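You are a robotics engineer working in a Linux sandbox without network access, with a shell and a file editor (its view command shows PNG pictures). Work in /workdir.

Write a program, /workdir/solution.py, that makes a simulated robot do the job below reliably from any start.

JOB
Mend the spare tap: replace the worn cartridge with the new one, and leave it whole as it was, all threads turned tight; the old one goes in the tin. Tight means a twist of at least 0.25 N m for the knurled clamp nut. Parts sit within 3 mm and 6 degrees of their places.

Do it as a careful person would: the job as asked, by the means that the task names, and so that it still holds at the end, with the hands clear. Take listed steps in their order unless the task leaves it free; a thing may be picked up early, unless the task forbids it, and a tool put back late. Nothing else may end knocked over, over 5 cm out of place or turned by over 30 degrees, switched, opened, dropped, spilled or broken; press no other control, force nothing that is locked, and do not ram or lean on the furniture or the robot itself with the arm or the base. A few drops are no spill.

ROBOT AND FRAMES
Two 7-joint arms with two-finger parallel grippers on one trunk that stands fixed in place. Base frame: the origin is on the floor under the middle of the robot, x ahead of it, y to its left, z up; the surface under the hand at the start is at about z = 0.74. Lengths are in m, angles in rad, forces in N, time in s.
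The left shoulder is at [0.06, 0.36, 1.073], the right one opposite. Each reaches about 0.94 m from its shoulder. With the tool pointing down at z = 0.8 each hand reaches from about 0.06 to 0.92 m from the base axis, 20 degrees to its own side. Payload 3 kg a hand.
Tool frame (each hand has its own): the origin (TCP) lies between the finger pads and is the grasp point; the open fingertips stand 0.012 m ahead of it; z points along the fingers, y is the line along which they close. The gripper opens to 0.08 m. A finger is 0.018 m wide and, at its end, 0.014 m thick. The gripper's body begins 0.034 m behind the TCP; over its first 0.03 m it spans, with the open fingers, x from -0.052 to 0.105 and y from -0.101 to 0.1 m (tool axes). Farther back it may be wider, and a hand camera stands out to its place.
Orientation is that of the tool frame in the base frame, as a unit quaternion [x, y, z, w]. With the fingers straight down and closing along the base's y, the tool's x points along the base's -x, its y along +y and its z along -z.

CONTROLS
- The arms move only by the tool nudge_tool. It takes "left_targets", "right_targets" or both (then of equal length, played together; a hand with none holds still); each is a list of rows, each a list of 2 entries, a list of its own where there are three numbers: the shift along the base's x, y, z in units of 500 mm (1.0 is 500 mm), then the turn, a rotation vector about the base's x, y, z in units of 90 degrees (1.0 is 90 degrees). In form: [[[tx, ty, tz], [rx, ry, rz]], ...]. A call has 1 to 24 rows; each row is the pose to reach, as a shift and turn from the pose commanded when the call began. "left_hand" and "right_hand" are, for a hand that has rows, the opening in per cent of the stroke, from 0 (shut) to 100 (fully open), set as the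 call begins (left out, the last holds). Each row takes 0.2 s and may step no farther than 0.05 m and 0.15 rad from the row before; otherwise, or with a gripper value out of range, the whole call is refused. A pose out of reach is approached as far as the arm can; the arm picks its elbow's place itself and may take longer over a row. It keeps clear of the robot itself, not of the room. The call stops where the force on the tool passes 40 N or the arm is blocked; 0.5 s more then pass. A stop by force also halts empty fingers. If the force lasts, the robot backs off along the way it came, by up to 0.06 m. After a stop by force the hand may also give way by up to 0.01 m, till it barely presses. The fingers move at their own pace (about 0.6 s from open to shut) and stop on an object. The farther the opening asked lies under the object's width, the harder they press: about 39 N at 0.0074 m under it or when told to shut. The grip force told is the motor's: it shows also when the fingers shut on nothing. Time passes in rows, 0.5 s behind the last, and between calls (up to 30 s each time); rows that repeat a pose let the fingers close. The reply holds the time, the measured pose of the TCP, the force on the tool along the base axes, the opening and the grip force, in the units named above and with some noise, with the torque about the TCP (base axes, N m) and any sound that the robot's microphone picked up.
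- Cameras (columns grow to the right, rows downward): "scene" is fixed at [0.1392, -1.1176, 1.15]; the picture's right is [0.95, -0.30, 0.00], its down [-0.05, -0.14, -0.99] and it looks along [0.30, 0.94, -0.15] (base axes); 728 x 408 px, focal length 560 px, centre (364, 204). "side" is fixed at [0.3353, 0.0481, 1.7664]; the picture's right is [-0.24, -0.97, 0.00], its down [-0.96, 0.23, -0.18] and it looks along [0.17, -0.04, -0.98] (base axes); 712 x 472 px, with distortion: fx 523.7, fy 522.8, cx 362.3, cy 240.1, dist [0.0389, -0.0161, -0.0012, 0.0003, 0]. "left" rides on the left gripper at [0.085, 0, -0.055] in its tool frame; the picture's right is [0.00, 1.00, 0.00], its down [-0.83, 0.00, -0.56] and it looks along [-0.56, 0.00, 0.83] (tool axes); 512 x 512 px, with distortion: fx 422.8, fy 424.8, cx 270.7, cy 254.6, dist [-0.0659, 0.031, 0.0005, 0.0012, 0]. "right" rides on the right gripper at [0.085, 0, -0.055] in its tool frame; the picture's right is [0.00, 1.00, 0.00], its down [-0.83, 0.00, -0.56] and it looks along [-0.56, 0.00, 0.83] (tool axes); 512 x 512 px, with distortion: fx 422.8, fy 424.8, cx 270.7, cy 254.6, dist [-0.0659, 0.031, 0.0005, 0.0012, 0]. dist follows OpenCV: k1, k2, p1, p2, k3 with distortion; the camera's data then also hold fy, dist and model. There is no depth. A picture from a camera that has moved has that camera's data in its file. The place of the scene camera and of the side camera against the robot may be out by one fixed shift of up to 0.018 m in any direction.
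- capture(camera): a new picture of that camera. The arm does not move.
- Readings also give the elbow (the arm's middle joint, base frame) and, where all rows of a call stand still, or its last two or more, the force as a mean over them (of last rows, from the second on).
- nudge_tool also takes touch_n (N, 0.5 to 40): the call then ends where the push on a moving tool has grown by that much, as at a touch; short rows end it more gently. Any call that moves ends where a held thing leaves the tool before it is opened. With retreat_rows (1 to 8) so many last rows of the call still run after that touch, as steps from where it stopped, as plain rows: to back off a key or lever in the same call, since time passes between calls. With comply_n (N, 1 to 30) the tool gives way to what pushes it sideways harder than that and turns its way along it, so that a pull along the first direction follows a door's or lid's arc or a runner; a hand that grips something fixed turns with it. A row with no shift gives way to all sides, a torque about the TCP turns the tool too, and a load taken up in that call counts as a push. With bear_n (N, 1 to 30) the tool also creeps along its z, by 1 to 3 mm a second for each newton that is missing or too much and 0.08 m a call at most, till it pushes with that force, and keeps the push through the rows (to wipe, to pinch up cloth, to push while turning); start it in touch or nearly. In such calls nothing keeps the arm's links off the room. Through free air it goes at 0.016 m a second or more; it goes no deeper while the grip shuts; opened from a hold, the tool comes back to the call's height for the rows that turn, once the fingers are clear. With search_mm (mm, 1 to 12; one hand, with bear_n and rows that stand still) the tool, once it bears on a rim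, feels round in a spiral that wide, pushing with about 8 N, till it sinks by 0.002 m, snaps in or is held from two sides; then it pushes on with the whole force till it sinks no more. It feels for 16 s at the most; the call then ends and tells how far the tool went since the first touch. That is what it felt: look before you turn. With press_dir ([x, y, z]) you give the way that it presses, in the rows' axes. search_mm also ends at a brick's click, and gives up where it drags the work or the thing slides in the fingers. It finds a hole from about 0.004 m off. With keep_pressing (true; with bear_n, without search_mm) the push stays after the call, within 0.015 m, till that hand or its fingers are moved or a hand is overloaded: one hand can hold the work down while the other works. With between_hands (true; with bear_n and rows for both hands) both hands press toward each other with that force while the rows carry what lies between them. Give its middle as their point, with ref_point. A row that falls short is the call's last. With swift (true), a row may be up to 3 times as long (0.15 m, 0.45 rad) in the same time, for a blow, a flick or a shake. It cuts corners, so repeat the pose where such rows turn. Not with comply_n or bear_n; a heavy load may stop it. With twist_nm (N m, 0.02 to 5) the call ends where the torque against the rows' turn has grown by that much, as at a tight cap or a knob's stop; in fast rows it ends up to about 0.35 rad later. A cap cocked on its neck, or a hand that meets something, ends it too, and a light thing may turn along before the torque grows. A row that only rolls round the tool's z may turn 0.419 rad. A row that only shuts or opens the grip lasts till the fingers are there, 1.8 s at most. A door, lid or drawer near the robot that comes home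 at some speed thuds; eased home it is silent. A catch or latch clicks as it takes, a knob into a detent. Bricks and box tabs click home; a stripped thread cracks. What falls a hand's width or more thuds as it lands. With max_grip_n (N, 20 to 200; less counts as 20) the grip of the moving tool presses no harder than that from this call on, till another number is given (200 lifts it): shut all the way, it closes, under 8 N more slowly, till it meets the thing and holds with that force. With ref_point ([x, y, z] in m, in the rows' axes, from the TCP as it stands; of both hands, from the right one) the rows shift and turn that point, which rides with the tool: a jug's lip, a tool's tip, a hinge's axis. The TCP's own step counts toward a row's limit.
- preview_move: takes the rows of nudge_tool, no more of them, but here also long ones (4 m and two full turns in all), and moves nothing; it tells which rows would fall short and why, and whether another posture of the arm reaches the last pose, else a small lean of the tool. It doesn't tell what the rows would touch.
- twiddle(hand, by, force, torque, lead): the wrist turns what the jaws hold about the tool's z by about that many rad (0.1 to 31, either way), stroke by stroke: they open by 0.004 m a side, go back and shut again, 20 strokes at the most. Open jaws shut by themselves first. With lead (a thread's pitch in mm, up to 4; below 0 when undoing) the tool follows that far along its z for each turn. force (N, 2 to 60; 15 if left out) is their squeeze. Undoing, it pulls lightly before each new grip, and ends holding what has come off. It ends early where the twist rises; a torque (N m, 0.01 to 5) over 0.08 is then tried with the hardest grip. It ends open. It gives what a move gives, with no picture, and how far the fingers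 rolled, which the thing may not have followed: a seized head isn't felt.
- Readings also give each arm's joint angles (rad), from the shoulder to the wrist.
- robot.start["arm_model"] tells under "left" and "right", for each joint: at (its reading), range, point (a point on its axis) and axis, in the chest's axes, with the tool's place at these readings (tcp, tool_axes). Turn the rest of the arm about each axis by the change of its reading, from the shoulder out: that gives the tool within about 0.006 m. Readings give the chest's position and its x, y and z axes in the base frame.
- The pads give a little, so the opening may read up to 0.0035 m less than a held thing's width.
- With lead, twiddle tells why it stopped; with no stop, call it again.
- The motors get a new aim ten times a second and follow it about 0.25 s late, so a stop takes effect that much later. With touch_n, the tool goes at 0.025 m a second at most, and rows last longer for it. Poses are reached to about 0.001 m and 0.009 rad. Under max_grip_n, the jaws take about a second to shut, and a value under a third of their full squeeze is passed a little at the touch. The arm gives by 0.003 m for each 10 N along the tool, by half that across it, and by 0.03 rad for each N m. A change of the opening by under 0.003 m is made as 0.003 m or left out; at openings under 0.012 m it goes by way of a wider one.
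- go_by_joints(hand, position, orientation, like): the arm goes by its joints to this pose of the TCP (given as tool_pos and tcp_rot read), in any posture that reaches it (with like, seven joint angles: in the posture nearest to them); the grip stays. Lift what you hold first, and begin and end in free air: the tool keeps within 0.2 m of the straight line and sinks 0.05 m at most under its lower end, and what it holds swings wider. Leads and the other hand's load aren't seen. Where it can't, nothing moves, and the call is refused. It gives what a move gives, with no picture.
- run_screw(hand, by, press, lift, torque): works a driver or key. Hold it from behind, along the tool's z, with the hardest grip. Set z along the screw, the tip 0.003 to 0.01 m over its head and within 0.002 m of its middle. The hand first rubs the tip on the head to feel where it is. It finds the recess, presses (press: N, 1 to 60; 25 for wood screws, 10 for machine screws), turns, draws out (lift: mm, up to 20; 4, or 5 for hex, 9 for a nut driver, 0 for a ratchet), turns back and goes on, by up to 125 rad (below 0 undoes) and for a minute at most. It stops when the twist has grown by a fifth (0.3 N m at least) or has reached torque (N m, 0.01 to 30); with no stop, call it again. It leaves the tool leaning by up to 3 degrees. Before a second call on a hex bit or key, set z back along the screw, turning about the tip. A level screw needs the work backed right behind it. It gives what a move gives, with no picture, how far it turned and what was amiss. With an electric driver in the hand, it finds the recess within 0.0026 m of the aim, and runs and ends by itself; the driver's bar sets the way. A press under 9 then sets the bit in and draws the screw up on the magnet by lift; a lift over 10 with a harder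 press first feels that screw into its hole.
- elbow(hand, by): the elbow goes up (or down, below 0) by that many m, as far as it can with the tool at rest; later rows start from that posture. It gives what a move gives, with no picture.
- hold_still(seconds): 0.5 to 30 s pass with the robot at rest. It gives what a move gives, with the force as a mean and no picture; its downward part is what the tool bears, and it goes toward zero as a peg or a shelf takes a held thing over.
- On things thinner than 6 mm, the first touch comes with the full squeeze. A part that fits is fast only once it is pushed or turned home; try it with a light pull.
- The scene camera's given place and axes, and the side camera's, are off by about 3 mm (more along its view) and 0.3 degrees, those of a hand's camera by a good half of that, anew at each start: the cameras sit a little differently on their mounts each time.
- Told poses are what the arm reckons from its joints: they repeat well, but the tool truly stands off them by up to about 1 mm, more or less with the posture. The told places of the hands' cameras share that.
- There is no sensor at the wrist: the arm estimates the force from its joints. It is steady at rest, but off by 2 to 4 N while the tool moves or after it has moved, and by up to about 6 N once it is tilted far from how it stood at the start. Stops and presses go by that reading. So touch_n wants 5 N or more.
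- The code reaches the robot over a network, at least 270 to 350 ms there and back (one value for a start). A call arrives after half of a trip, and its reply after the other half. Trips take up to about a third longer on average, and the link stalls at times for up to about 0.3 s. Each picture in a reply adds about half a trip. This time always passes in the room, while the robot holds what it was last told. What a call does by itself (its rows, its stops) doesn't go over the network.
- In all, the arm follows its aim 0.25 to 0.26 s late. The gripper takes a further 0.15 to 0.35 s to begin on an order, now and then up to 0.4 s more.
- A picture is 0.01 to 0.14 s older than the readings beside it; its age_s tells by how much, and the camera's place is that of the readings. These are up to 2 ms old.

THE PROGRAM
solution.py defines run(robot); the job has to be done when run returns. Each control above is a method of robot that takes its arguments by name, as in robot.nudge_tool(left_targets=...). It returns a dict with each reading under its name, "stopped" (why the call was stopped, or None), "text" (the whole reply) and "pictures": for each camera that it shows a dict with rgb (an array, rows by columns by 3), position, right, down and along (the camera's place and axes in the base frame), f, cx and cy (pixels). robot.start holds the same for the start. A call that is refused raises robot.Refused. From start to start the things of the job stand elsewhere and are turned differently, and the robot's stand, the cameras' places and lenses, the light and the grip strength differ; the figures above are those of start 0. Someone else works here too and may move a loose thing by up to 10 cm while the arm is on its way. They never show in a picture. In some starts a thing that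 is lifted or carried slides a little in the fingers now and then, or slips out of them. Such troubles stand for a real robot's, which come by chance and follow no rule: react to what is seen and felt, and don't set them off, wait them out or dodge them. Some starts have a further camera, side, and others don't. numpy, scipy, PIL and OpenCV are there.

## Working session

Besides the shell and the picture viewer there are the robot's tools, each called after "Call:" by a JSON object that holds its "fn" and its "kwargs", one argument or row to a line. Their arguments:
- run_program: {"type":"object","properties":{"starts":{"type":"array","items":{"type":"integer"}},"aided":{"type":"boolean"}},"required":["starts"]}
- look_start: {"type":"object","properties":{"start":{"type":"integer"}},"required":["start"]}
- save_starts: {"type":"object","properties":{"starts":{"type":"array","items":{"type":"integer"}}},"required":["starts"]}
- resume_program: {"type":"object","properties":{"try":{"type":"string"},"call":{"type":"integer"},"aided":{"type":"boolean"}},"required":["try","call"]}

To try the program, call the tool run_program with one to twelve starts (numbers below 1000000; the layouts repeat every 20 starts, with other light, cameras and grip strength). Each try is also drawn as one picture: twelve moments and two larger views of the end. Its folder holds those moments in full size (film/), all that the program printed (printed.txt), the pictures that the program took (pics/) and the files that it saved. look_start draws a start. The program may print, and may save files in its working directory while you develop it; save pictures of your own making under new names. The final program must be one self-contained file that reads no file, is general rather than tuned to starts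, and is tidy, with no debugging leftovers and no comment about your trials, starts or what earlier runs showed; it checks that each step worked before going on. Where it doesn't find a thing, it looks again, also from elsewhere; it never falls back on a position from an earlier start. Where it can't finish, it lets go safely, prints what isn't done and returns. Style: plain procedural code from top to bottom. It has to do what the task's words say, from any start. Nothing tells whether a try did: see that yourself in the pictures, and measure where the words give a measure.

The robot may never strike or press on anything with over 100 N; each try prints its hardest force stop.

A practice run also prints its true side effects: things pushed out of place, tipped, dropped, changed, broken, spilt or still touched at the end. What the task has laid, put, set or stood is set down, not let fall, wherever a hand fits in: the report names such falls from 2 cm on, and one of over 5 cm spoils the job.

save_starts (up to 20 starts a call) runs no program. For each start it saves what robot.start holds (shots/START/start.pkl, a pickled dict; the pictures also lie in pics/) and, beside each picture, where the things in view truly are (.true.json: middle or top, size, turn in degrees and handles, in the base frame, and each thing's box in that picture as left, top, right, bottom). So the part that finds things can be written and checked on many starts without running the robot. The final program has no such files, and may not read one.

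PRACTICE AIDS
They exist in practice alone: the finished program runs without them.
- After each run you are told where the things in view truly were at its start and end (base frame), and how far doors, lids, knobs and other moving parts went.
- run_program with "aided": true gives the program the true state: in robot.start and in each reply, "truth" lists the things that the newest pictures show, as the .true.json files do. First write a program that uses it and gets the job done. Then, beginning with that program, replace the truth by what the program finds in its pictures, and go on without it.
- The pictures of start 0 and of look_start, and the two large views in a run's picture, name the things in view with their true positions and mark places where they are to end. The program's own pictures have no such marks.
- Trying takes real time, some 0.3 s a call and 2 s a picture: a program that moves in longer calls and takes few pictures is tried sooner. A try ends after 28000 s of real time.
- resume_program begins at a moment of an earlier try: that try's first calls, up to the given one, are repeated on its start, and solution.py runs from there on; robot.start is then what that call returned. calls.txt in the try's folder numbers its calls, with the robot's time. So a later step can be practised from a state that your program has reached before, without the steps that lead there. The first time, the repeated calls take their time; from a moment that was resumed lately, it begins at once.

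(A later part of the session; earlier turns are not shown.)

```bash
cd /workdir && ls && wc -l dev/main.py && sed -n 1,420p dev/main.py
```

```text
build.sh
dev
lg.sh
mont.py
pics
runs
shots
solution.py
start0
summ.py
1379 dev/main.py
"""Mend the spare tap: lever, dome and clamp nut off, worn cartridge into the tin, new one in, and all back on.

Things are found by fitting edge models of them to the pictures of the hands' cameras. A pose is a 4 x 4 matrix in
the base frame. A hand's state is [x, y, z, lean about x, lean about y, yaw]. Shapes are given in mm.
"""
import cv2
import numpy as np
from scipy.spatial.transform import Rotation as Rot

TABLE = 0.74
UP = np.array([0.0, 0.0, 1.0])
DOWN = np.diag([-1.0, 1.0, -1.0, 1.0])
SIDE = {'left': -1, 'right': 1}
OTHER = {'left': 'right', 'right': 'left'}
IDLE = {hand: np.array([0.36, -0.4 * side, 1.08, 0, 0, 0]) for hand, side in SIDE.items()}
REACH = 0.74
EYE = np.array([0.085, 0, -0.055])

LABEL = {'lever': 'lever', 'dome': 'dome cover', 'nut': 'clamp nut', 'worn': 'worn cartridge', 'new': 'new cartridge', 'tin': 'tin'}
CARTRIDGES = ('worn', 'new')
HEIGHT = {'lever': 0.026, 'dome': 0.037, 'nut': 0.025, 'worn': 0.072, 'new': 0.072, 'tin': 0.026, 'tap': 0.1}
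RADIUS = {'lever': 0.018, 'dome': 0.0285, 'nut': 0.0245, 'worn': 0.0175, 'new': 0.0175, 'tin': 0.07, 'tap': 0.03}
SEAT = {'lever': 0.123, 'dome': 0.083, 'nut': 0.087, 'worn': 0.065, 'new': 0.065}
ENTRY = {'lever': 0.143, 'dome': 0.120, 'nut': 0.110, 'new': 0.107}
GRIP = {'lever': 0.017, 'dome': 0.0235, 'nut': 0.020, 'worn': 0.066, 'new': 0.066}
STEM = 0.0095
PLAY = 0.016
SLIDE = 0.015
PITCH = 0.0015
STROKE = 4.0
TIGHT = 0.45

CELL = 0.00025
RAY = np.cumsum(np.linspace(0.001, 0.005, 40))
BINS = np.arange(8) * np.pi / 8
FAINT = 0.015
SURE = 0.34
FINGER = [((0.0125, 0.0095, -0.001, 0.015), (-0.012, 0.0095, -0.001, 0.017)),
          ((-0.003, 0.011, 0.010, 0.018), (-0.036, 0.013, 0.016, 0.045))]

STATE = {}
AIM = {}
HELD = {}
MOUNT = {}
WHERE = {}


class Dropped(Exception):
    """The thing that a hand held has left it."""


class GiveUp(Exception):
    """The job cannot go on."""


# ---------------------------------------------------------------- geometry

def frame(position=(0, 0, 0), turn=(0, 0, 0)):
    pose = np.eye(4)
    pose[:3, :3] = cv2.Rodrigues(np.array(turn, float))[0]
    pose[:3, 3] = position
    return pose


def turned(yaw=0.0, pitch=0.0, roll=0.0):
    return frame(turn=(0, 0, yaw)) @ frame(turn=(0, pitch, 0)) @ frame(turn=(roll, 0, 0))


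def apply(pose, points):
    return points @ pose[:3, :3].T + pose[:3, 3]


def norm(vectors):
    return np.linalg.norm(vectors, axis=-1)


def unit(vectors):
    return vectors / (norm(vectors)[..., None] + 1e-12)


def wrap(angle):
    return (angle + np.pi) % (2 * np.pi) - np.pi


def angle_between(a, b):
    return np.arccos(np.clip(unit(a) @ unit(b), -1, 1))


def swing(a, b):
    """The shortest turn that takes direction a to direction b."""
    return unit(np.cross(a, b)) * angle_between(a, b)


def heading(pose):
    return np.arctan2(pose[1, 0], pose[0, 0])


def lathe(outline, rims, pose=np.eye(4)):
    """A round piece from its (radius, height) outline; rims names the corners that show as edges."""
    outline = np.array(outline, float) / 1000
    mask = np.zeros((640, 160), np.uint8)
    for side in (1, -1):
        cv2.fillPoly(mask, [np.round((outline * [side, 1] + [0, 0.02]) / CELL * 16).astype(np.int32)], 1, shift=4)
    field = (cv2.distanceTransform(1 - mask, cv2.DIST_L2, 5) - cv2.distanceTransform(mask, cv2.DIST_L2, 5) + mask) * CELL
    points, tangents, walls = [], [], []
    for i, ((r, z), (r2, z2)) in enumerate(zip(outline, np.roll(outline, -1, 0))):
        if i in rims:
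            for a in np.linspace(i, i + 2 * np.pi, int(10 + r * 1500), endpoint=False):
                points.append((r * np.cos(a), r * np.sin(a), z))
                tangents.append((-np.sin(a), np.cos(a), 0))
        if r > 0 and z2 - z > max(0.003, 2 * abs(r2 - r)):
            walls += [(r + k * (r2 - r), z + k * (z2 - z)) for k in np.arange(0.0015, z2 - z, 0.003) / (z2 - z)]
    return dict(pose=pose, field=field, points=np.reshape(points, (-1, 3)), tangents=np.reshape(tangents, (-1, 3)),
                walls=np.reshape(walls, (-1, 2)))


def block(low, high):
    low, high = np.array(low) / 1000, np.array(high) / 1000
    half = (high - low) / 2
    points, tangents = [], []
    for axis in range(3):
        for signs in ((1, 1), (1, -1), (-1, 1), (-1, -1)):
            for along in np.arange(0.0015 - half[axis], half[axis] - 0.0015, 0.004):
                points.append(np.roll([along, *(np.roll(half, -axis)[1:] * signs)], axis))
                tangents.append(np.eye(3)[axis])
    return dict(pose=frame((low + high) / 2), half=half, points=np.array(points), tangents=np.array(tangents),
                walls=np.zeros((0, 2)))


def pipe(start, end, radius):
    way = np.subtract(end, start)
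    return lathe([(0, 0), (radius, 0), (radius, norm(way)), (0, norm(way))], (), frame(np.array(start) / 1000, swing(UP, way)))


CARTRIDGE = [lathe([(0, 0), (17.5, 0.4), (17.5, 41), (16.5, 42), (12, 42), (12, 48.7), (11, 50), (5, 50), (5, 71), (3.9, 72),
                    (0, 72)], (1, 2, 4, 5, 6, 7, 8, 9))]
SHAPE = {
    'lever': [lathe([(5.5, 0), (18, 0), (18, 23.9), (16, 26), (0, 26), (0, 16), (5.5, 16)], (0, 1, 2, 3)),
              block((-84, -6.7, 18.5), (-14, 6.7, 22.2))],
    'dome': [lathe([(26.3, 0), (28.5, 0), (28.5, 30.2), (26, 34.6), (13.2, 37), (13, 34.6), (26.3, 30)], (0, 1, 2, 3, 4, 5))],
    'nut': [lathe([(22, 0), (23.7, 0), (24.5, 0.8), (24.5, 24.2), (23.7, 25), (13, 25), (13, 21), (22, 21)], (0, 2, 3, 5, 6))],
    'worn': CARTRIDGE,
    'new': CARTRIDGE,
    'tap': [lathe([(0, 6), (28.2, 6.5), (28.3, 82.5), (21.2, 86), (21.2, 98.5), (19.4, 99.9), (18.3, 97.5), (18.3, 65), (0, 65)],
                  (1, 2, 3, 4, 5, 6)),
            block((-47.8, -47.8, 0), (47.8, 47.8, 5.8)), pipe((24, 0, 42), (130, 0, 76), 10.2), pipe((134, 0, 78), (135, 0, 50), 10.6)],
    'tin': [block((-47, y, 24), (47, y + 2, 26)) for y in (-45, 43)] + [block((x, -37, 24), (x + 2, 37, 26)) for x in (-55, 53)],
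}


def hand_boxes(opening):
    """The gripper as boxes in its tool frame, each from its low corner to its high one."""
    boxes = [((-35, -102, -100), (35, 102, -34)), ((-52, -30, -90), (107, 30, -34)), ((-50, -50, -250), (50, 50, -100))]
    for side in (1, -1):
        for half, thick, back, front in ((9, 15, -12, 12), (11, 26, -18, -6), (12, 44, -34, -18)):
            low, high = sorted(side * (opening * 500 + np.array([0, thick])))
            boxes.append(((-half, low, back), (half, high, front)))
    return boxes


def hand_points(opening):
    grids = [np.meshgrid(*[np.linspace(a, b, min(most, int((b - a) / 9) + 2)) for a, b, most in zip(low, high, (99, 99, 3))])
             for low, high in hand_boxes(opening)]
    return np.vstack([np.stack(grid, -1).reshape(-1, 3) for grid in grids]) / 1000


def placed(shape, pose):
    return [dict(piece, pose=pose @ piece['pose']) for piece in shape]


def rim_points(name, pose):
    return np.vstack([apply(pose @ piece['pose'], piece['points']) for piece in SHAPE[name]])


def middle(name, pose):
    return apply(pose, UP * HEIGHT[name] / 2)


def distance(shape, points):
    """How far each point is from the shape, below zero inside it."""
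    nearest = np.ones(points.shape[:-1])
    for piece in shape:
        local = (points - piece['pose'][:3, 3]) @ piece['pose'][:3, :3]
        if 'half' in piece:
            x, y, z = np.moveaxis(np.abs(local) - piece['half'], -1, 0)
            gap = np.maximum(np.maximum(x, y), z)
        else:
            r, z = np.hypot(local[..., 0], local[..., 1]) / CELL + 0.5, (local[..., 2] + 0.02) / CELL + 0.5
            row, column = np.clip(z, 0, 639), np.minimum(r, 159)
            gap = piece['field'][row.astype(int), column.astype(int)] + np.maximum(np.abs(z - row), r - column) * CELL
        nearest = np.minimum(nearest, gap)
    return nearest


def others(*names):
    """The shapes of all known things but the named ones."""
    return [piece for name, pose in WHERE.items() if name not in names for piece in placed(SHAPE[name], pose)]


def edges(shape, eye, around=(), most=9999):
    """Points and directions of the shape's rims and outline, as far as they can be seen from the eye."""
    points, tangents = [], []
    for piece in shape:
        x, y, _ = (eye - piece['pose'][:3, 3]) @ piece['pose'][:3, :3]
        r, z = np.tile(piece['walls'], (2, 1)).T
        a = np.arctan2(y, x) + np.arccos(np.minimum(1, r / (np.hypot(x, y) + 1e-9))) * np.repeat([1, -1], len(r) // 2)
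        points.append(apply(piece['pose'], np.vstack([piece['points'], np.stack([r * np.cos(a), r * np.sin(a), z], 1)])))
        tangents.append(np.vstack([piece['tangents'], np.tile(UP, (len(r), 1))]) @ piece['pose'][:3, :3].T)
    every = sum(map(len, points)) // most + 1
    points, tangents = np.vstack(points)[::every], np.vstack(tangents)[::every]
    seen = distance([*shape, *around], points[:, None] + unit(eye - points)[:, None] * RAY[:, None]).min(1) > -0.0004
    return points[seen], tangents[seen]


# ---------------------------------------------------------------- pictures

def camera(view):
    return view['told'] @ MOUNT[view['hand']]


def project(view, points):
    pose = camera(view)
    scaled = (points - pose[:3, 3]) @ pose[:3, :3] @ view['matrix'].T
    return scaled[..., :2] / np.maximum(scaled[..., 2:], 0.01)


def sample(image, pixels):
    return cv2.remap(image, pixels.astype(np.float32), None, cv2.INTER_LINEAR)


def lookup(image, x, y, layer=0):
    height, width = image.shape[-2:]
    row, column = np.clip(y + 0.5, 0, height - 1).astype(np.int32), np.clip(x + 0.5, 0, width - 1).astype(np.int32)
    return image.ravel().take((layer * height + row) * width + column)


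def in_sight(view, points):
    return lookup(view['valid'], *project(view, points).T) > 0


def covered(view, points):
    """The pixels within the hull of the points."""
    mask = np.zeros_like(view['valid'])
    return cv2.fillConvexPoly(mask, cv2.convexHull(np.round(project(view, points)).astype(np.int32)), 1)


def masked(view, clouds):
    """The view without what the clouds of points hide."""
    valid = view['valid']
    for cloud in clouds:
        valid = valid & (1 - cv2.dilate(covered(view, cloud), np.ones((7, 7), np.uint8)))
    return dict(view, valid=valid)


def make_view(picture, hand, tool, opening):
    matrix = np.array([[picture['f'], 0, picture['cx'] - 0.5], [0, picture.get('fy', picture['f']), picture['cy'] - 0.5], [0, 0, 1]])
    lens = np.array(picture.get('dist', np.zeros(5)), float)
    image = cv2.GaussianBlur(cv2.undistort(picture['rgb'].astype(np.float32), matrix, lens), (0, 0), 0.8)
    valid = cv2.undistort(np.full(image.shape[:2], 255, np.uint8), matrix, lens) // 255
    told = frame(picture['position'], Rot.from_matrix(np.transpose([picture['right'], picture['down'], picture['along']])).as_rotvec())
    gx, gy = cv2.Sobel(image, -1, 1, 0) / 8, cv2.Sobel(image, -1, 0, 1) / 8
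    red, green, blue = np.moveaxis(np.log(image + 8), 2, 0)
    view = dict(hand=hand, told=told, tool=tool, matrix=matrix, valid=cv2.erode(valid, np.ones((7, 7), np.uint8), borderValue=0),
                tensor=np.dstack([(gx * gx).mean(2), (gx * gy).mean(2), (gy * gy).mean(2), image.mean(2)]),
                warmth=red - blue, green=green - (red + blue) / 2, light=image.mean(2),
                sharp=np.sqrt((gx * gx + gy * gy).mean(2)) / (image.mean(2) + 30))
    fingers = [[(x * half, side * (opening / 2 + y), z) for z, half, *span in section for x in (1, -1) for y in span]
               for side in (1, -1) for section in FINGER]
    return masked(view, [apply(tool, np.array(corners)) for corners in fingers])


def tint(name, view):
    """The pixels whose colour, against that of the bench, could be the thing's."""
    warmth, green = (view[layer] - np.median(view[layer][::8, ::8]) for layer in ('warmth', 'green'))
    if name == 'nut':
        return warmth > 0.5
    if name == 'new':
        return warmth < -0.35
    if name in ('lever', 'tap'):
        return (np.abs(warmth + 0.1) < 0.3) & (view['light'] < 130)
    return (np.abs(warmth - 0.07) < 0.45) & (green < 0.17)


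def contrast(tensor, nx, ny):
    """The strength of edges that run at right angles to (nx, ny)."""
    xx, xy, yy = tensor[..., 0], tensor[..., 1], tensor[..., 2]
    square = np.maximum(xx * nx * nx + 2 * xy * nx * ny + yy * ny * ny, 0)
    return np.maximum(np.sqrt(square) - 1.5 * np.sqrt(np.maximum(xx + yy - square, 0)), 0)


def visible(view, shape, around):
    points, tangents = edges(shape, camera(view)[:3, 3], around)
    keep = in_sight(view, points)
    return points[keep], tangents[keep]


def probe(view, points, tangents, reach):
    """Where, and how clearly, the picture shows edges to either side of each model edge point."""
    pixels = project(view, points)
    normals = unit(project(view, points + 0.001 * tangents) - pixels)[:, ::-1] * [1, -1]
    steps = np.arange(-reach - 1, reach + 2.0)
    lines = pixels[:, None] + normals[:, None] * steps[:, None]
    tensor = sample(view['tensor'], lines)
    edge = contrast(tensor, normals[:, :1], normals[:, 1:]) / (tensor[..., 3].mean(1, keepdims=True) + 30)
    before, here, after = edge[:, :-2], edge[:, 1:-1], edge[:, 2:]
    peak = (here > before) & (here >= after) & (sample(view['valid'], lines)[:, 1:-1] > 0)
    offsets = steps[1:-1] + peak * (after - before) / (2 * np.maximum(2 * here - before - after, 1e-9))
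    return normals, offsets, peak * here ** 2 / (here ** 2 + FAINT ** 2)


def fit(shape, pose, views, slack, coarse, around=(), axes=np.eye(3), calibrate=False):
    """The pose at which the shape's edges best lie on those of the views.

    slack is the doubt in the shifts along and the turns about the axes, coarse the distance from which edges attract.
    With calibrate, the way the camera sits on its mount is fitted too.
    """
    doubt = np.maximum([*slack, *np.repeat([0.0018, 0.003], 3) * calibrate], 1e-6)
    basis = np.kron(np.diag([1, 1, 0, 0]), axes) + np.kron(np.diag([0, 0, 1, 1]), np.eye(3))
    prior = basis @ np.diag(doubt ** -2.0) @ basis.T
    total = np.zeros(12)
    for blur in coarse * 0.6 ** np.arange(7):
        centre = apply(pose @ shape[0]['pose'], shape[0]['points'].mean(0))
        rows = []
        for view in views:
            points, tangents = visible(view, placed(shape, pose), around)
            if len(points) < 8:
                continue
            eye, focal = camera(view), np.diag(view['matrix'])[:2]
            local = (points - eye[:3, 3]) @ eye[:3, :3]
            sigma = np.clip(blur * focal[0] / local[:, 2].mean(), 0.7, 16)
            normals, offsets, strength = probe(view, points, tangents, int(2.5 * sigma + 1))
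            slope = normals * focal / local[:, 2:]
            slope = np.c_[slope, -(slope * local[:, :2]).sum(1) / local[:, 2]]
            push = slope @ eye[:3, :3].T
            rows.append((np.c_[push, np.cross(points - centre, push), -slope, -np.cross(local, slope)], offsets, strength, sigma))
        step = np.zeros(12)
        for _ in range(4):
            normal, right = prior.copy(), -prior @ total
            for jacobian, offsets, strength, sigma in rows:
                share = strength * np.exp(-0.5 * ((offsets - (jacobian @ step)[:, None]) / sigma) ** 2)
                weight = 0.3 / (share.sum(1) + 0.15) / sigma ** 2
                normal += (jacobian.T * weight * share.sum(1)) @ jacobian
                right += jacobian.T @ (weight * (share * offsets).sum(1))
            step = np.linalg.solve(normal, right)
        total += step
        pose = frame(centre + step[:3], step[3:6]) @ frame(-centre) @ pose
        if calibrate:
            MOUNT[views[0]['hand']] = MOUNT[views[0]['hand']] @ frame(step[6:9], step[9:])
    return pose


def support(shape, views, around=()):
    """How much of the shape's visible edges the views bear out, from 0 to 1."""
    found, count = 0.0, 25.0
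    for view in views:
        points, tangents = visible(view, shape, around)
        if len(points):
            _, offsets, strength = probe(view, points, tangents, 3)
            found += (strength * np.exp(-0.5 * (offsets / 1.3) ** 2)).max(1).sum()
            count += len(points)
    return found / count


def evidence(name, pose, views):
    return support(placed(SHAPE[name], pose), views, others(name))


def merit(name, pose, views):
    """How well the thing at this pose agrees with the views, in edges and in colour."""
    matching, pixels = 0, 1
    for view in views:
        points = visible(view, placed(SHAPE[name][:1], pose), others(name))[0]
        if len(points) > 2:
            area = covered(view, points) & view['valid']
            matching, pixels = matching + (area & tint(name, view)).sum(), pixels + area.sum()
    return evidence(name, pose, views) * min(1, matching / pixels / 0.5)


def edge_maps(view, spread):
    """For each direction, a picture of how near each pixel is to an edge of that direction."""
    level = cv2.blur(view['light'], (9, 9)) + 30
    maps = []
    for angle in BINS:
        square = (contrast(view['tensor'], np.float32(-np.sin(angle)), np.float32(np.cos(angle))) / level) ** 2
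        edge = square / (square + np.float32(2 * FAINT) ** 2) * view['valid']
        wide = cv2.GaussianBlur(cv2.dilate(edge, np.ones((2 * spread + 1,) * 2, np.uint8)), (0, 0), spread * 0.7)
        maps.append((wide - 0.5 * cv2.blur(wide, (41, 41)) - 0.1) * view['valid'])
    return np.array(maps)


def scan(shape, poses, spots, views, count):
    """The best few among all the poses shifted to all the spots, by the edges that the views show there."""
    if not len(spots):
        return []
    tiles = np.unique(np.floor((spots - spots.min(0)) / 0.09), axis=0, return_inverse=True)[1].ravel()
    scores, seen = np.zeros((len(poses), len(spots))), np.full(len(spots), 0.5)
    for view in views:
        inside = in_sight(view, spots)
        if not inside.any():
            continue
        seen += inside
        eye, lens = camera(view)[:3, 3], view['matrix'] @ camera(view)[:3, :3].T
        maps = edge_maps(view, int(np.clip(0.8 / np.median(norm(spots[inside] - eye)), 2, 6)))
        for tile in np.unique(tiles[inside]):
            here = np.flatnonzero((tiles == tile) & inside)
            centre = spots[here].mean(0)
            shifts = np.float32(lens @ (spots[here] - centre).T)[..., None]
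            for i, pose in enumerate(poses):
                points, tangents = edges(placed(shape, frame(centre) @ pose), eye, most=120)
                way = project(view, points + 0.001 * tangents) - project(view, points)
                bins = np.round(np.arctan2(way[:, 1], way[:, 0]) / BINS[1]).astype(np.int32) % len(BINS)
                x, y, z = np.float32(lens @ (points - eye).T)[:, None] + shifts
                scores[i, here] += lookup(maps, x / z, y / z, bins).sum(1) / (len(points) + 10)
    scores /= seen
    best = []
    for _ in range(count):
        i, j = np.unravel_index(scores.argmax(), scores.shape)
        best.append(frame(spots[j]) @ poses[i])
        alike = [np.trace(pose[:3, :3].T @ poses[i][:3, :3]) > 2.6 for pose in poses]
        scores[np.ix_(alike, norm(spots - spots[j]) < 0.012)] = -1
```

```bash
cd /workdir && sed -n 420,900p dev/main.py
```

```text
        scores[np.ix_(alike, norm(spots - spots[j]) < 0.012)] = -1
    return best


def spots_near(point, span, heights=(0,), step=0.004):
    side = np.arange(-span, span + step / 2, step)
    return np.stack(np.meshgrid(point[0] + side, point[1] + side, TABLE + np.array(heights)), -1).reshape(-1, 3)


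def likely(name, spots, views):
    """Those spots at which the views show edges and the thing's colour."""
    votes = np.zeros(len(spots))
    above = spots + UP * min(HEIGHT[name] / 2, 0.02)
    for view in views:
        size = int(RADIUS[name] * 2.4 * view['matrix'][0, 0] / (camera(view)[2, 3] - TABLE)) | 1
        busy = cv2.blur(np.float32((view['sharp'] > 0.03) * view['valid']), (size, size)) > 4 / size
        coloured = cv2.blur(np.float32(tint(name, view)), (size // 2 | 1,) * 2) > 0.3
        votes += in_sight(view, above) * np.where(lookup(busy & coloured, *project(view, above).T), 1, -0.7)
    return spots[votes > 0]


def postures(name, leaning=False):
    """Poses in which the thing may rest on a top at the origin, with leaning also propped up on something."""
    if name == 'tin':
        return [turned(yaw) for yaw in np.arange(24) * np.pi / 24]
    if name == 'lever':
        tilts = [(0, 0), (0, 180), (-8, 90), (-8, -90)]
        tilts += [(pitch, roll + flip) for pitch, roll in ((15, 0), (-15, 0), (0, 25), (0, -25)) for flip in (0, 180)] * leaning
        poses = [turned(yaw, *np.radians(tilt)) for tilt in tilts for yaw in np.arange(48) * np.pi / 24]
    else:
        tilts = np.radians([0, 90, 180] + [18, 36, 54, 72, 108, 126, 144, 162] * leaning)
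        poses = [turned(yaw, tilt) for tilt in tilts for yaw in np.linspace(0, 2 * np.pi, 1 + int(23 * np.sin(tilt)), endpoint=False)]
    return [frame(-np.array([*middle(name, pose)[:2], rim_points(name, pose)[:, 2].min()])) @ pose for pose in poses]


def levelled(name, pose):
    """The pose, set exactly upright and on the bench where it nearly is."""
    if abs(pose[2, 2]) > np.cos(np.radians(3)):
        centre = middle(name, pose)
        pose = frame(centre, swing(pose[:3, 2], UP * np.sign(pose[2, 2]))) @ frame(-centre) @ pose
    gap = TABLE - (pose[2, 3] if name == 'tin' else rim_points(name, pose)[:, 2].min())
    return frame(UP * gap) @ pose if abs(gap) < 0.0025 else pose


def best_poses(name, poses, spots, views, count=6):
    """The fitted poses that explain the views best, with their merits, best first."""
    loose = name != 'tin'
    slack = (0.005, 0.005, 0.004 * loose, 0.15 * loose, 0.15 * loose, 0.15)
    found = []
    for pose in scan(SHAPE[name], poses, spots, views, count):
        pose = levelled(name, fit(SHAPE[name], pose, views, slack, 0.004, others(name)))
        points = rim_points(name, pose)
        sunk = min(distance(others(name), points).min(), points[:, 2].min() - TABLE) < -0.003
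        found.append((merit(name, pose, views) * (0.7 if sunk else 1), pose))
    return sorted(found, key=lambda entry: -entry[0])


def map_bench(views):
    """A map round the tap of how far each place is from things that are not known by shape, the bench's edge among them."""
    tap = WHERE['tap'][:3, 3]
    spots = spots_near(tap, 0.5, step=0.005)
    ring = np.abs(norm(spots - tap) - 0.13) < 0.06
    bare = np.min([distance(others(), spots + UP * z) for z in (0.01, 0.025, 0.05, 0.07)], 0) < 0.025
    bare |= np.abs(apply(np.linalg.inv(WHERE['tin']), spots)[:, :2]).max(1) < 0.05
    for hand in SIDE:
        readings = []
        for view in views:
            if view['hand'] == hand:
                layers = (view['valid'], cv2.dilate(view['sharp'], np.ones((7, 7), np.uint8)),
                          cv2.blur(view['warmth'], (5, 5)), cv2.blur(view['green'], (5, 5)))
                readings.append([lookup(layer, *project(view, spots).T) for layer in layers])
        valid, sharp, warmth, green = np.transpose(readings, (1, 0, 2))
        usual = (valid > 0) & ring
        warmth, green = warmth - np.median(warmth[usual]), green - np.median(green[usual])
        bare |= ((valid > 0) & (sharp < 0.04) & (warmth > -0.05) & (warmth < 0.2) & (np.abs(green) < 0.035)).any(0)
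    _, labels, stats, _ = cv2.connectedComponentsWithStats(np.uint8(~bare).reshape(201, 201))
    bare = np.uint8((labels == 0) | (stats[labels, cv2.CC_STAT_AREA] < 10))
    room = (cv2.distanceTransform(bare, cv2.DIST_L2, 5) - cv2.distanceTransform(1 - bare, cv2.DIST_L2, 5)) * 0.005
    STATE['map'] = room, spots[0]


def room(points):
    grid, corner = STATE['map']
    return lookup(grid, *((points - corner)[:, :2] / 0.005).T)


# ---------------------------------------------------------------- moving

def tool_pose(state):
    return frame(state[:3], (*state[3:5], 0)) @ turned(state[5]) @ DOWN


def state_of(pose, near):
    """The hand's state for a tool pose, with the yaw that is nearest to near."""
    lean = swing(-UP, pose[:3, 2])
    return np.array([*pose[:3, 3], *lean[:2], near + wrap(heading(frame(turn=-lean) @ pose @ DOWN) - near)])


def altered(state, x=None, y=None, z=None, yaw=None):
    return np.array([old if new is None else new for old, new in zip(state, (x, y, z, None, None, yaw))])


def shifted(state, shift, yaw=0.0):
    return state + [*shift, 0, 0, yaw]


def backed(state, length):
    """The state drawn back along the tool."""
    return shifted(state, -length * tool_pose(state)[:3, 2])


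def reading(hand, name):
    return STATE['reply'][f'{hand}_{name}']


def measured(hand):
    return frame(reading(hand, 'tool_pos'), Rot.from_quat(reading(hand, 'tcp_rot')).as_rotvec())


def from_shoulder(hand, point):
    return np.array([point[0] - 0.06, point[1] + 0.36 * SIDE[hand]])


def mid_yaw(hand, point):
    """The yaw at which the wrist is in the middle of its range."""
    x, y = from_shoulder(hand, point)
    return np.arctan2(y, x) + SIDE[hand] * np.radians(58)


def nearest_hand(point):
    return min(SIDE, key=lambda hand: norm(from_shoulder(hand, point)) + 0.03 * (norm(AIM[hand] - IDLE[hand]) < 0.05))


def rows_for(hand, states):
    start = tool_pose(AIM[hand])
    turns = [Rot.from_matrix(tool_pose(state)[:3, :3] @ start[:3, :3].T).as_rotvec() for state in states]
    return {f'{hand}_targets': [[((state[:3] - start[:3, 3]) / 0.5).tolist(), (turn / (np.pi / 2)).tolist()]
                                for state, turn in zip(states, turns)]}


def listen(reply):
    """Keep the readings, and whether the last push fit that was heard went home or came off."""
    STATE['reply'] = reply
    sounds = ' '.join(line for line in reply['text'].splitlines() if line.startswith('heard'))
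    if 'snap' in sounds or 'pop' in sounds:
        STATE['snapped'] = sounds.rfind('snap') > sounds.rfind('pop')


def move(hand, goal, step=0.04, turn=0.13, rest=0, opening=None, **limits):
    """Go straight to the goal; returns why the move was stopped, or None."""
    change = goal - AIM[hand]
    count = max(1, int(np.ceil(max(norm(change[:3]) / step, (norm(change[3:5]) + abs(change[5])) / turn))))
    states = [AIM[hand] + change * min(1, (i + 1) / count) for i in range(count + rest)]
    if opening is not None:
        limits[f'{hand}_hand'] = float(np.clip(opening / 0.08 * 100, 0, 100))
    most = min(24, int(5.4 / turn))
    for first in range(0, len(states), most):
        batch = states[first:first + most]
        listen(STATE['robot'].nudge_tool(**rows_for(hand, batch), **limits))
        why = STATE['reply']['stopped']
        here = state_of(measured(hand), (AIM[hand][5] + batch[-1][5]) / 2)
        if not why:
            AIM[hand] = batch[-1]
        elif "row's line" in why:
            way = batch[-1] - AIM[hand]
            AIM[hand] = AIM[hand] + way * np.clip((here - AIM[hand])[:3] @ way[:3] / (way[:3] @ way[:3] + 1e-12), 0, 1)
        else:
            AIM[hand] = here
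        for holder, held in list(HELD.items()):
            if reading(holder, 'grip_width') < held['width'] - 0.004:
                WHERE[HELD.pop(holder)['name']] = frame((*reading(holder, 'tool_pos')[:2], TABLE))
                raise Dropped(held['name'])
        if why:
            return why
    return None


def lower(hand, goal, step=0.005, force=10):
    """Move gently, ending at a touch."""
    return move(hand, goal, step, rest=1, touch_n=force)


def grip(hand, opening, force=100):
    move(hand, AIM[hand], opening=opening, max_grip_n=force)
    return reading(hand, 'grip_width')


def creep(hand, position, tolerance, tries=3):
    """Correct the aim till the tool's readings show it at the position, as seen from above."""
    for _ in range(tries):
        miss = (position - measured(hand)[:3, 3]) * [1, 1, 0]
        if norm(miss) < tolerance:
            break
        move(hand, shifted(AIM[hand], miss), rest=1)


def route(hand, goal):
    """Waypoints to the goal that pass over everything near the tap."""
    start = AIM[hand]
    if norm(goal[:2] - start[:2]) < 0.012 and norm(goal[3:] - start[3:]) < 0.1:
        return [start, altered(goal, z=start[2]), goal]
    points = hand_points(0.08)
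    if hand in HELD:
        points = np.vstack([points, rim_points(HELD[hand]['name'], frame(UP * SLIDE) @ HELD[hand]['grip'])])
    hang = max(state[2] - apply(tool_pose(state), points)[:, 2].min() for state in np.linspace(start, goal, 7))
    top = max([TABLE + 0.137] + [rim_points(name, pose)[:, 2].max() for name, pose in WHERE.items()])
    return [altered(state, z=max(state[2], top + 0.012 + hang)) for state in (start, goal)] + [goal]


def reachable(hand, *goals):
    states = [AIM[hand], *route(hand, goals[0]), *goals[1:]]
    states = [state for a, b in zip(states, states[1:]) for state in np.linspace(a, b, 5)[1:]]
    try:
        return 'every row is in reach' in STATE['robot'].preview_move(**rows_for(hand, states))['text']
    except STATE['robot'].Refused:
        return False


def travel(hand, goal, opening=None):
    """Up, across and down to the goal; returns why the way down was stopped, or None."""
    step = 0.03 if hand in HELD else 0.04
    for higher in (0, 0.03, 0.06):
        rise, over = (shifted(state, UP * higher) for state in route(hand, goal)[:2])
        if rise[2] > AIM[hand][2] + 0.001 and move(hand, rise, step):
            continue
        only_roll = norm((over - AIM[hand])[:5]) < 1e-6 and hand not in HELD
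        if not move(hand, over, step, 0.38 if only_roll else 0.13, rest=1, opening=opening):
            break
    else:
        raise GiveUp('the arm was stopped on its way')
    drift = state_of(measured(hand), over[5]) - over
    if norm(drift[:3]) > 0.002 or norm(drift[3:]) > 0.013:
        AIM[hand] = over + 0.8 * drift
        move(hand, over, rest=1)
    if abs(goal[2] - over[2]) < 0.001:
        return None
    return lower(hand, goal) if goal[2] < min(over[2], TABLE + 0.19) else move(hand, goal, step, rest=1)


def use(hand):
    """Take the other hand out of the way."""
    if norm(AIM[OTHER[hand]] - IDLE[OTHER[hand]]) > 0.05:
        travel(OTHER[hand], IDLE[OTHER[hand]])
    return hand


# ---------------------------------------------------------------- looking

def look(hand):
    picture = STATE['robot'].capture(camera=hand)['pictures'][hand]
    return make_view(picture, hand, measured(hand), reading(hand, 'grip_width'))


def past_load(view):
    """The view without the thing that its hand holds."""
    held = HELD.get(view['hand'])
    if not held:
        return view
    return masked(view, [apply(piece['pose'], piece['points']) for piece in placed(SHAPE[held['name']], view['tool'] @ held['grip'])])


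def orbit(hand, point, height, count=4):
    """Views from all round, taken by rolling the hand over the point."""
    way = from_shoulder(hand, point)
    x, y = point[:2] - way * max(0, 1 - (REACH - 0.03) / norm(way))
    yaws = mid_yaw(hand, (x, y)) + np.linspace(-2, 2, count)
    views = []
    for yaw in sorted(yaws, reverse=bool(AIM[hand][5] > yaws.mean())):
        if travel(use(hand), np.array([x, y, TABLE + height, 0, 0, yaw])):
            raise GiveUp('the hand met something where it wanted to look')
        views.append(past_load(look(hand)))
    return views


def track(name, views):
    """Correct the thing's place by the views; false if it is not about where it was thought to be."""
    slack = (0.004, 0.004, 0.0002, 0.002, 0.002, 0.1 if name in ('lever', 'tin') or abs(WHERE[name][2, 2]) < 0.9 else 0)
    pose = fit(SHAPE[name], WHERE[name], views, slack, 0.003, others(name))
    if evidence(name, pose, views) < SURE:
        return False
    WHERE[name] = pose
    return True


def search(name, views=()):
    """Find the thing wherever and however it lies, beginning with the views at hand."""
    tap = WHERE['tap'][:3, 3]
    last = WHERE.get(name, WHERE['tap'])[:3, 3]
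    places = [last, tap] + [tap + [x, y, 0] for x in (-0.13, 0.1) for y in (-0.15, 0.15)]
    for place in places:
        views = views or orbit(nearest_hand(place), place, 0.3)
        spots = likely(name, spots_near(place, 0.3), views)
        guesses = best_poses(name, postures(name), spots, views)
        if name != 'tin':
            guesses += best_poses(name, postures(name), spots_near(tap, 0.012, np.arange(0.064, 0.142, 0.004)), views, 3)
        tried = []
        for score, guess in sorted(guesses, key=lambda entry: -entry[0]):
            centre = middle(name, guess)
            if score < 0.12 or len(tried) == 2 or any(norm(centre - other) < 0.03 for other in tried):
                continue
            tried.append(centre)
            points = rim_points(name, guess)
            close = orbit(nearest_hand(centre), centre, max(0.2, points[:, 2].max() - TABLE + 0.06), 3)
            foot = max(0, points[:, 2].min() - TABLE - 0.016)
            spots = spots_near(centre, 0.024, [0] if name == 'tin' else foot + np.arange(0, 0.04, 0.004))
            for leaning, enough in ((False, 0.52), (True, SURE)):
                score, pose = best_poses(name, postures(name, leaning), spots, close)[0]
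                if score > enough:
                    WHERE[name] = pose
                    return
        views = ()
    raise GiveUp(f'the {LABEL[name]} was not found')


def confirm(name, hand):
    """Look whether the thing is where it is thought to be, and search for it if not."""
    if not track(name, [past_load(look(hand))]):
        search(name)


def look_in_hand(hand):
    """Measure how the held thing sits in the fingers, where it may have slid or swung; returns the view and its pose."""
    held, view = HELD[hand], look(hand)
    name, tool = held['name'], view['tool']
    slack = (0.002, 0.0004, 0.004, 0.004, 0.07, 0.05 * (name == 'lever'))
    found = []
    for swings in ([0], [-0.2, 0.2], [-0.6, -0.4, 0.4, 0.6]):
        for guess in [frame(UP * slide, (0, pitch, 0)) for slide in (0, 0.005, 0.01, 0.015) for pitch in swings]:
            pose = fit(SHAPE[name], tool @ guess @ held['grip'], [view], slack, 0.002, axes=tool[:3, :3])
            found.append((evidence(name, pose, [view]), pose))
        score, pose = max(found, key=lambda entry: entry[0])
        if score > 0.44:
            break
    held['seen'] = score > SURE
    if held['seen']:
        held['grip'] = np.linalg.inv(tool) @ pose
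    return view, tool @ held['grip']


def on_tap(name):
    """Whether the part is upright on the tap's axis, and over or in what carries it."""
    pose = WHERE[name]
    return norm((pose - WHERE['tap'])[:2, 3]) < 0.003 and pose[2, 2] > 0.99 and pose[2, 3] < TABLE + SEAT[name] + 0.007


def tap_seen(views, without=()):
    """The pose of the tap as these views show it, going by the parts on it too."""
    names = ['tap'] + [name for name in SEAT if name in WHERE and name not in without and on_tap(name)]
    shape = [piece for name in names for piece in placed(SHAPE[name], WHERE[name])]
    return fit(shape, np.eye(4), views, (0.001, 0.001, 0.0006, 0.001, 0.001, 0.01), 0.0015, others(*names)) @ WHERE['tap']


def survey():
    """Find the tap, calibrate both cameras on it, then find the tin and the new cartridge and map the bench."""
    whole = SHAPE['tap'] + [piece for name in ('dome', 'lever') for piece in placed(SHAPE[name], frame(UP * SEAT[name]))]
    views = []
    for x, y, yaw in ((0.4, 0.19, 0.6), (0.34, 0.24, 0.0), (0.55, 0.24, 1.4)):
        for hand, side in SIDE.items():
            travel(hand, np.array([x, -side * y, 1.1, 0, 0, side * yaw]), 0.08)
            views.append(look(hand))
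        spots = likely('tap', spots_near((0.55, 0), 0.36), views)
        poses = [fit(whole, pose, views, (0.005, 0.005, 0, 0, 0, 0.2), 0.005)
                 for pose in scan(whole, [turned(yaw) for yaw in np.arange(24) * np.pi / 12], spots, views, 4)]
        tap = max(poses, key=lambda pose: support(placed(whole, pose), views), default=None)
        if poses and support(placed(whole, tap), views) > SURE:
            break
    else:
        raise GiveUp('the tap was not found')
    for hand in sorted(SIDE, key=lambda hand: -norm(from_shoulder(hand, tap[:3, 3]))):
        far, close = orbit(hand, tap[:3, 3], 0.3), orbit(hand, tap[:3, 3], 0.19, 3)
        tap = fit(whole, tap, far + close, (0.005, 0.005, 0, 0, 0, 0.03), 0.003, calibrate=True)
        if support(placed(whole, tap), far + close) < SURE:
            raise GiveUp('the tap does not look as it should')
        views += far
    WHERE['tap'] = tap
    WHERE.update({name: tap @ frame(UP * SEAT[name]) for name in ('worn', 'nut', 'dome', 'lever')})
    if not track('lever', close):
        search('lever')
    STATE['lever yaw'] = heading(WHERE['lever'])
    for name in ('new', 'tin'):
        found = best_poses(name, postures(name)[:1 if name == 'new' else None], likely(name, spots_near(tap[:3, 3], 0.32), views), views, 3)
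        if found and found[0][0] > SURE:
            WHERE[name] = found[0][1]
        else:
            search(name, views)
    map_bench(views)


# ---------------------------------------------------------------- choosing grips and places

def crowding(points, shape, floor=TABLE):
    """A cost for how near the points come to the shape and to unknown things; infinite if they touch."""
    gaps = np.array([distance([piece], points).min() for piece in shape] + [points[:, 2].min() - floor])
    if gaps.min() < 0.001:
        return np.inf
    unknown = (room(points) + 0.25 * (points[:, 2] - TABLE)).min()
    return (np.maximum(0, 1 - gaps / 0.02) ** 2).sum() + 0.5 * np.clip(1 - unknown / 0.025, 0, 2) ** 2


def strain(hand, pose):
    """The hand's state for a tool pose, and a cost for how awkward it is."""
    centre = mid_yaw(hand, pose[:3, 3])
    state = state_of(pose, centre)
    reach = norm(from_shoulder(hand, pose[:3, 3] - 0.2 * pose[:3, 2]))
    if abs(state[5] - centre) > 2.4 or reach > REACH + 0.06:
        return state, np.inf
    wrist = (state[5] - centre + SIDE[hand] * 0.6) / np.pi
    return state, 0.3 * wrist ** 2 + 0.5 * norm(state[3:5]) + reach + 5 * max(0, reach - 0.68)


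def grasp(name, spin, pitch):
    """The tool's pose in the part's frame and the width that it meets; at pitch 0 it comes from the part's top."""
    if name in CARTRIDGES:
        height, width = (GRIP[name], STEM) if abs(pitch) < 0.9 else (0.022, 2 * RADIUS[name])
    elif name == 'lever' and abs(np.cos(spin)) < 0.1:
        height, width = 0.006, 2 * RADIUS[name]
    else:
        height, width = HEIGHT[name] / 2 + (GRIP[name] - HEIGHT[name] / 2) * np.cos(pitch), 2 * RADIUS[name]
    return frame(UP * height) @ turned(spin, pitch) @ DOWN, width


def spins(name):
    return [base + extra for base in (0, 180) for extra in (0, 17, -17, 34, -34)] if name == 'lever' else range(0, 360, 15)


def opening_for(width):
    return min(0.08, max(width + PLAY, 0.03))


def first_reachable(options, length, alone=True):
    """Of (cost, hand, state, ...) options the cheapest that its hand can approach from so far back."""
    for option in sorted((option for option in options if option[0] < np.inf), key=lambda option: option[0])[:25]:
        _, hand, state, *_ = option
        if reachable(use(hand) if alone else hand, backed(state, length), state):
            return option
    return None


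def plan_grasp(name):
    """The hand, its state and the part's width for the best grip on the part as it lies."""
    pose, shape, options = WHERE[name], others(), []
    if name != 'lever':
        pose = frame(pose[:3, 3]) @ turned(np.arctan2(pose[1, 2], pose[0, 2]), angle_between(UP, pose[:3, 2]))
    pitches = {'lever': (-15, 0, 15, 30, 45), 'new': range(-135, 46, 15), 'worn': range(-135, 136, 15)}.get(name, range(-15, 91, 15))
    angles = [(spin, pitch) for spin in spins(name) for pitch in (*pitches, 165, 180, 195, 210, 225)]
    angles += [(spin, pitch) for spin in (90, -90) for pitch in (60, 75)] * (name == 'lever')
    for spin, pitch in np.radians(angles):
        hold, width = grasp(name, spin, pitch)
        tool = pose @ hold
        if tool[2, 2] > -0.62:
            continue
        points = hand_points(opening_for(width))
        cost = max(crowding(apply(tool @ frame(-UP * back), points), shape) for back in (0, 0.025))
        cost += 1.5 * (abs(np.sin(pitch)) > 0.1) + 0.3 * abs(np.sin(pitch)) * (pitch < 0)
        sight = np.linspace(apply(tool, EYE), middle(name, pose), 20)
        cost += 0.8 * np.clip(1 - distance(others(name), sight[:15]).min() / 0.015, 0, 1)
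        if name == 'lever':
            cost += 0.4 * (np.cos(spin) * np.cos(pitch) < 0) + (0.5 if np.cos(pitch) > 0 else -3) * abs(np.sin(spin))
        for hand in SIDE:
            state, awkward = strain(hand, tool)
            options.append((cost + awkward + 0.05 * (norm(AIM[hand] - IDLE[hand]) < 0.05), hand, state, width))
    option = first_reachable(options, 0.04)
    if not option:
        raise GiveUp(f'there is no room to grip the {LABEL[name]} where it lies')
    return option[1:]


def pitch_in_hand(hand):
    x, _, z = HELD[hand]['grip'][:3, 2]
    return np.arctan2(x, -z)


def free_spots(name, near):
    """Places on the bench that are well away from everything, best first."""
    tap = WHERE['tap'][:3, 3]
    spots = spots_near(tap, 0.2, step=0.01)
    gap = np.min([distance(others(), spots + UP * z) for z in (0.005, 0.025, 0.05, 0.07)] + [room(spots) - 0.015], 0)
    score = np.minimum(gap, 0.085) - 0.1 * norm((spots - near)[:, :2]) - (norm(spots - tap) > 0.2) - (gap < RADIUS[name] + 0.008)
    score -= in_tin(spots)
    return [(20 * (score.max() - score[i]), spots[i]) for i in np.argsort(-score)[:40:2] if score[i] > -0.5]
```

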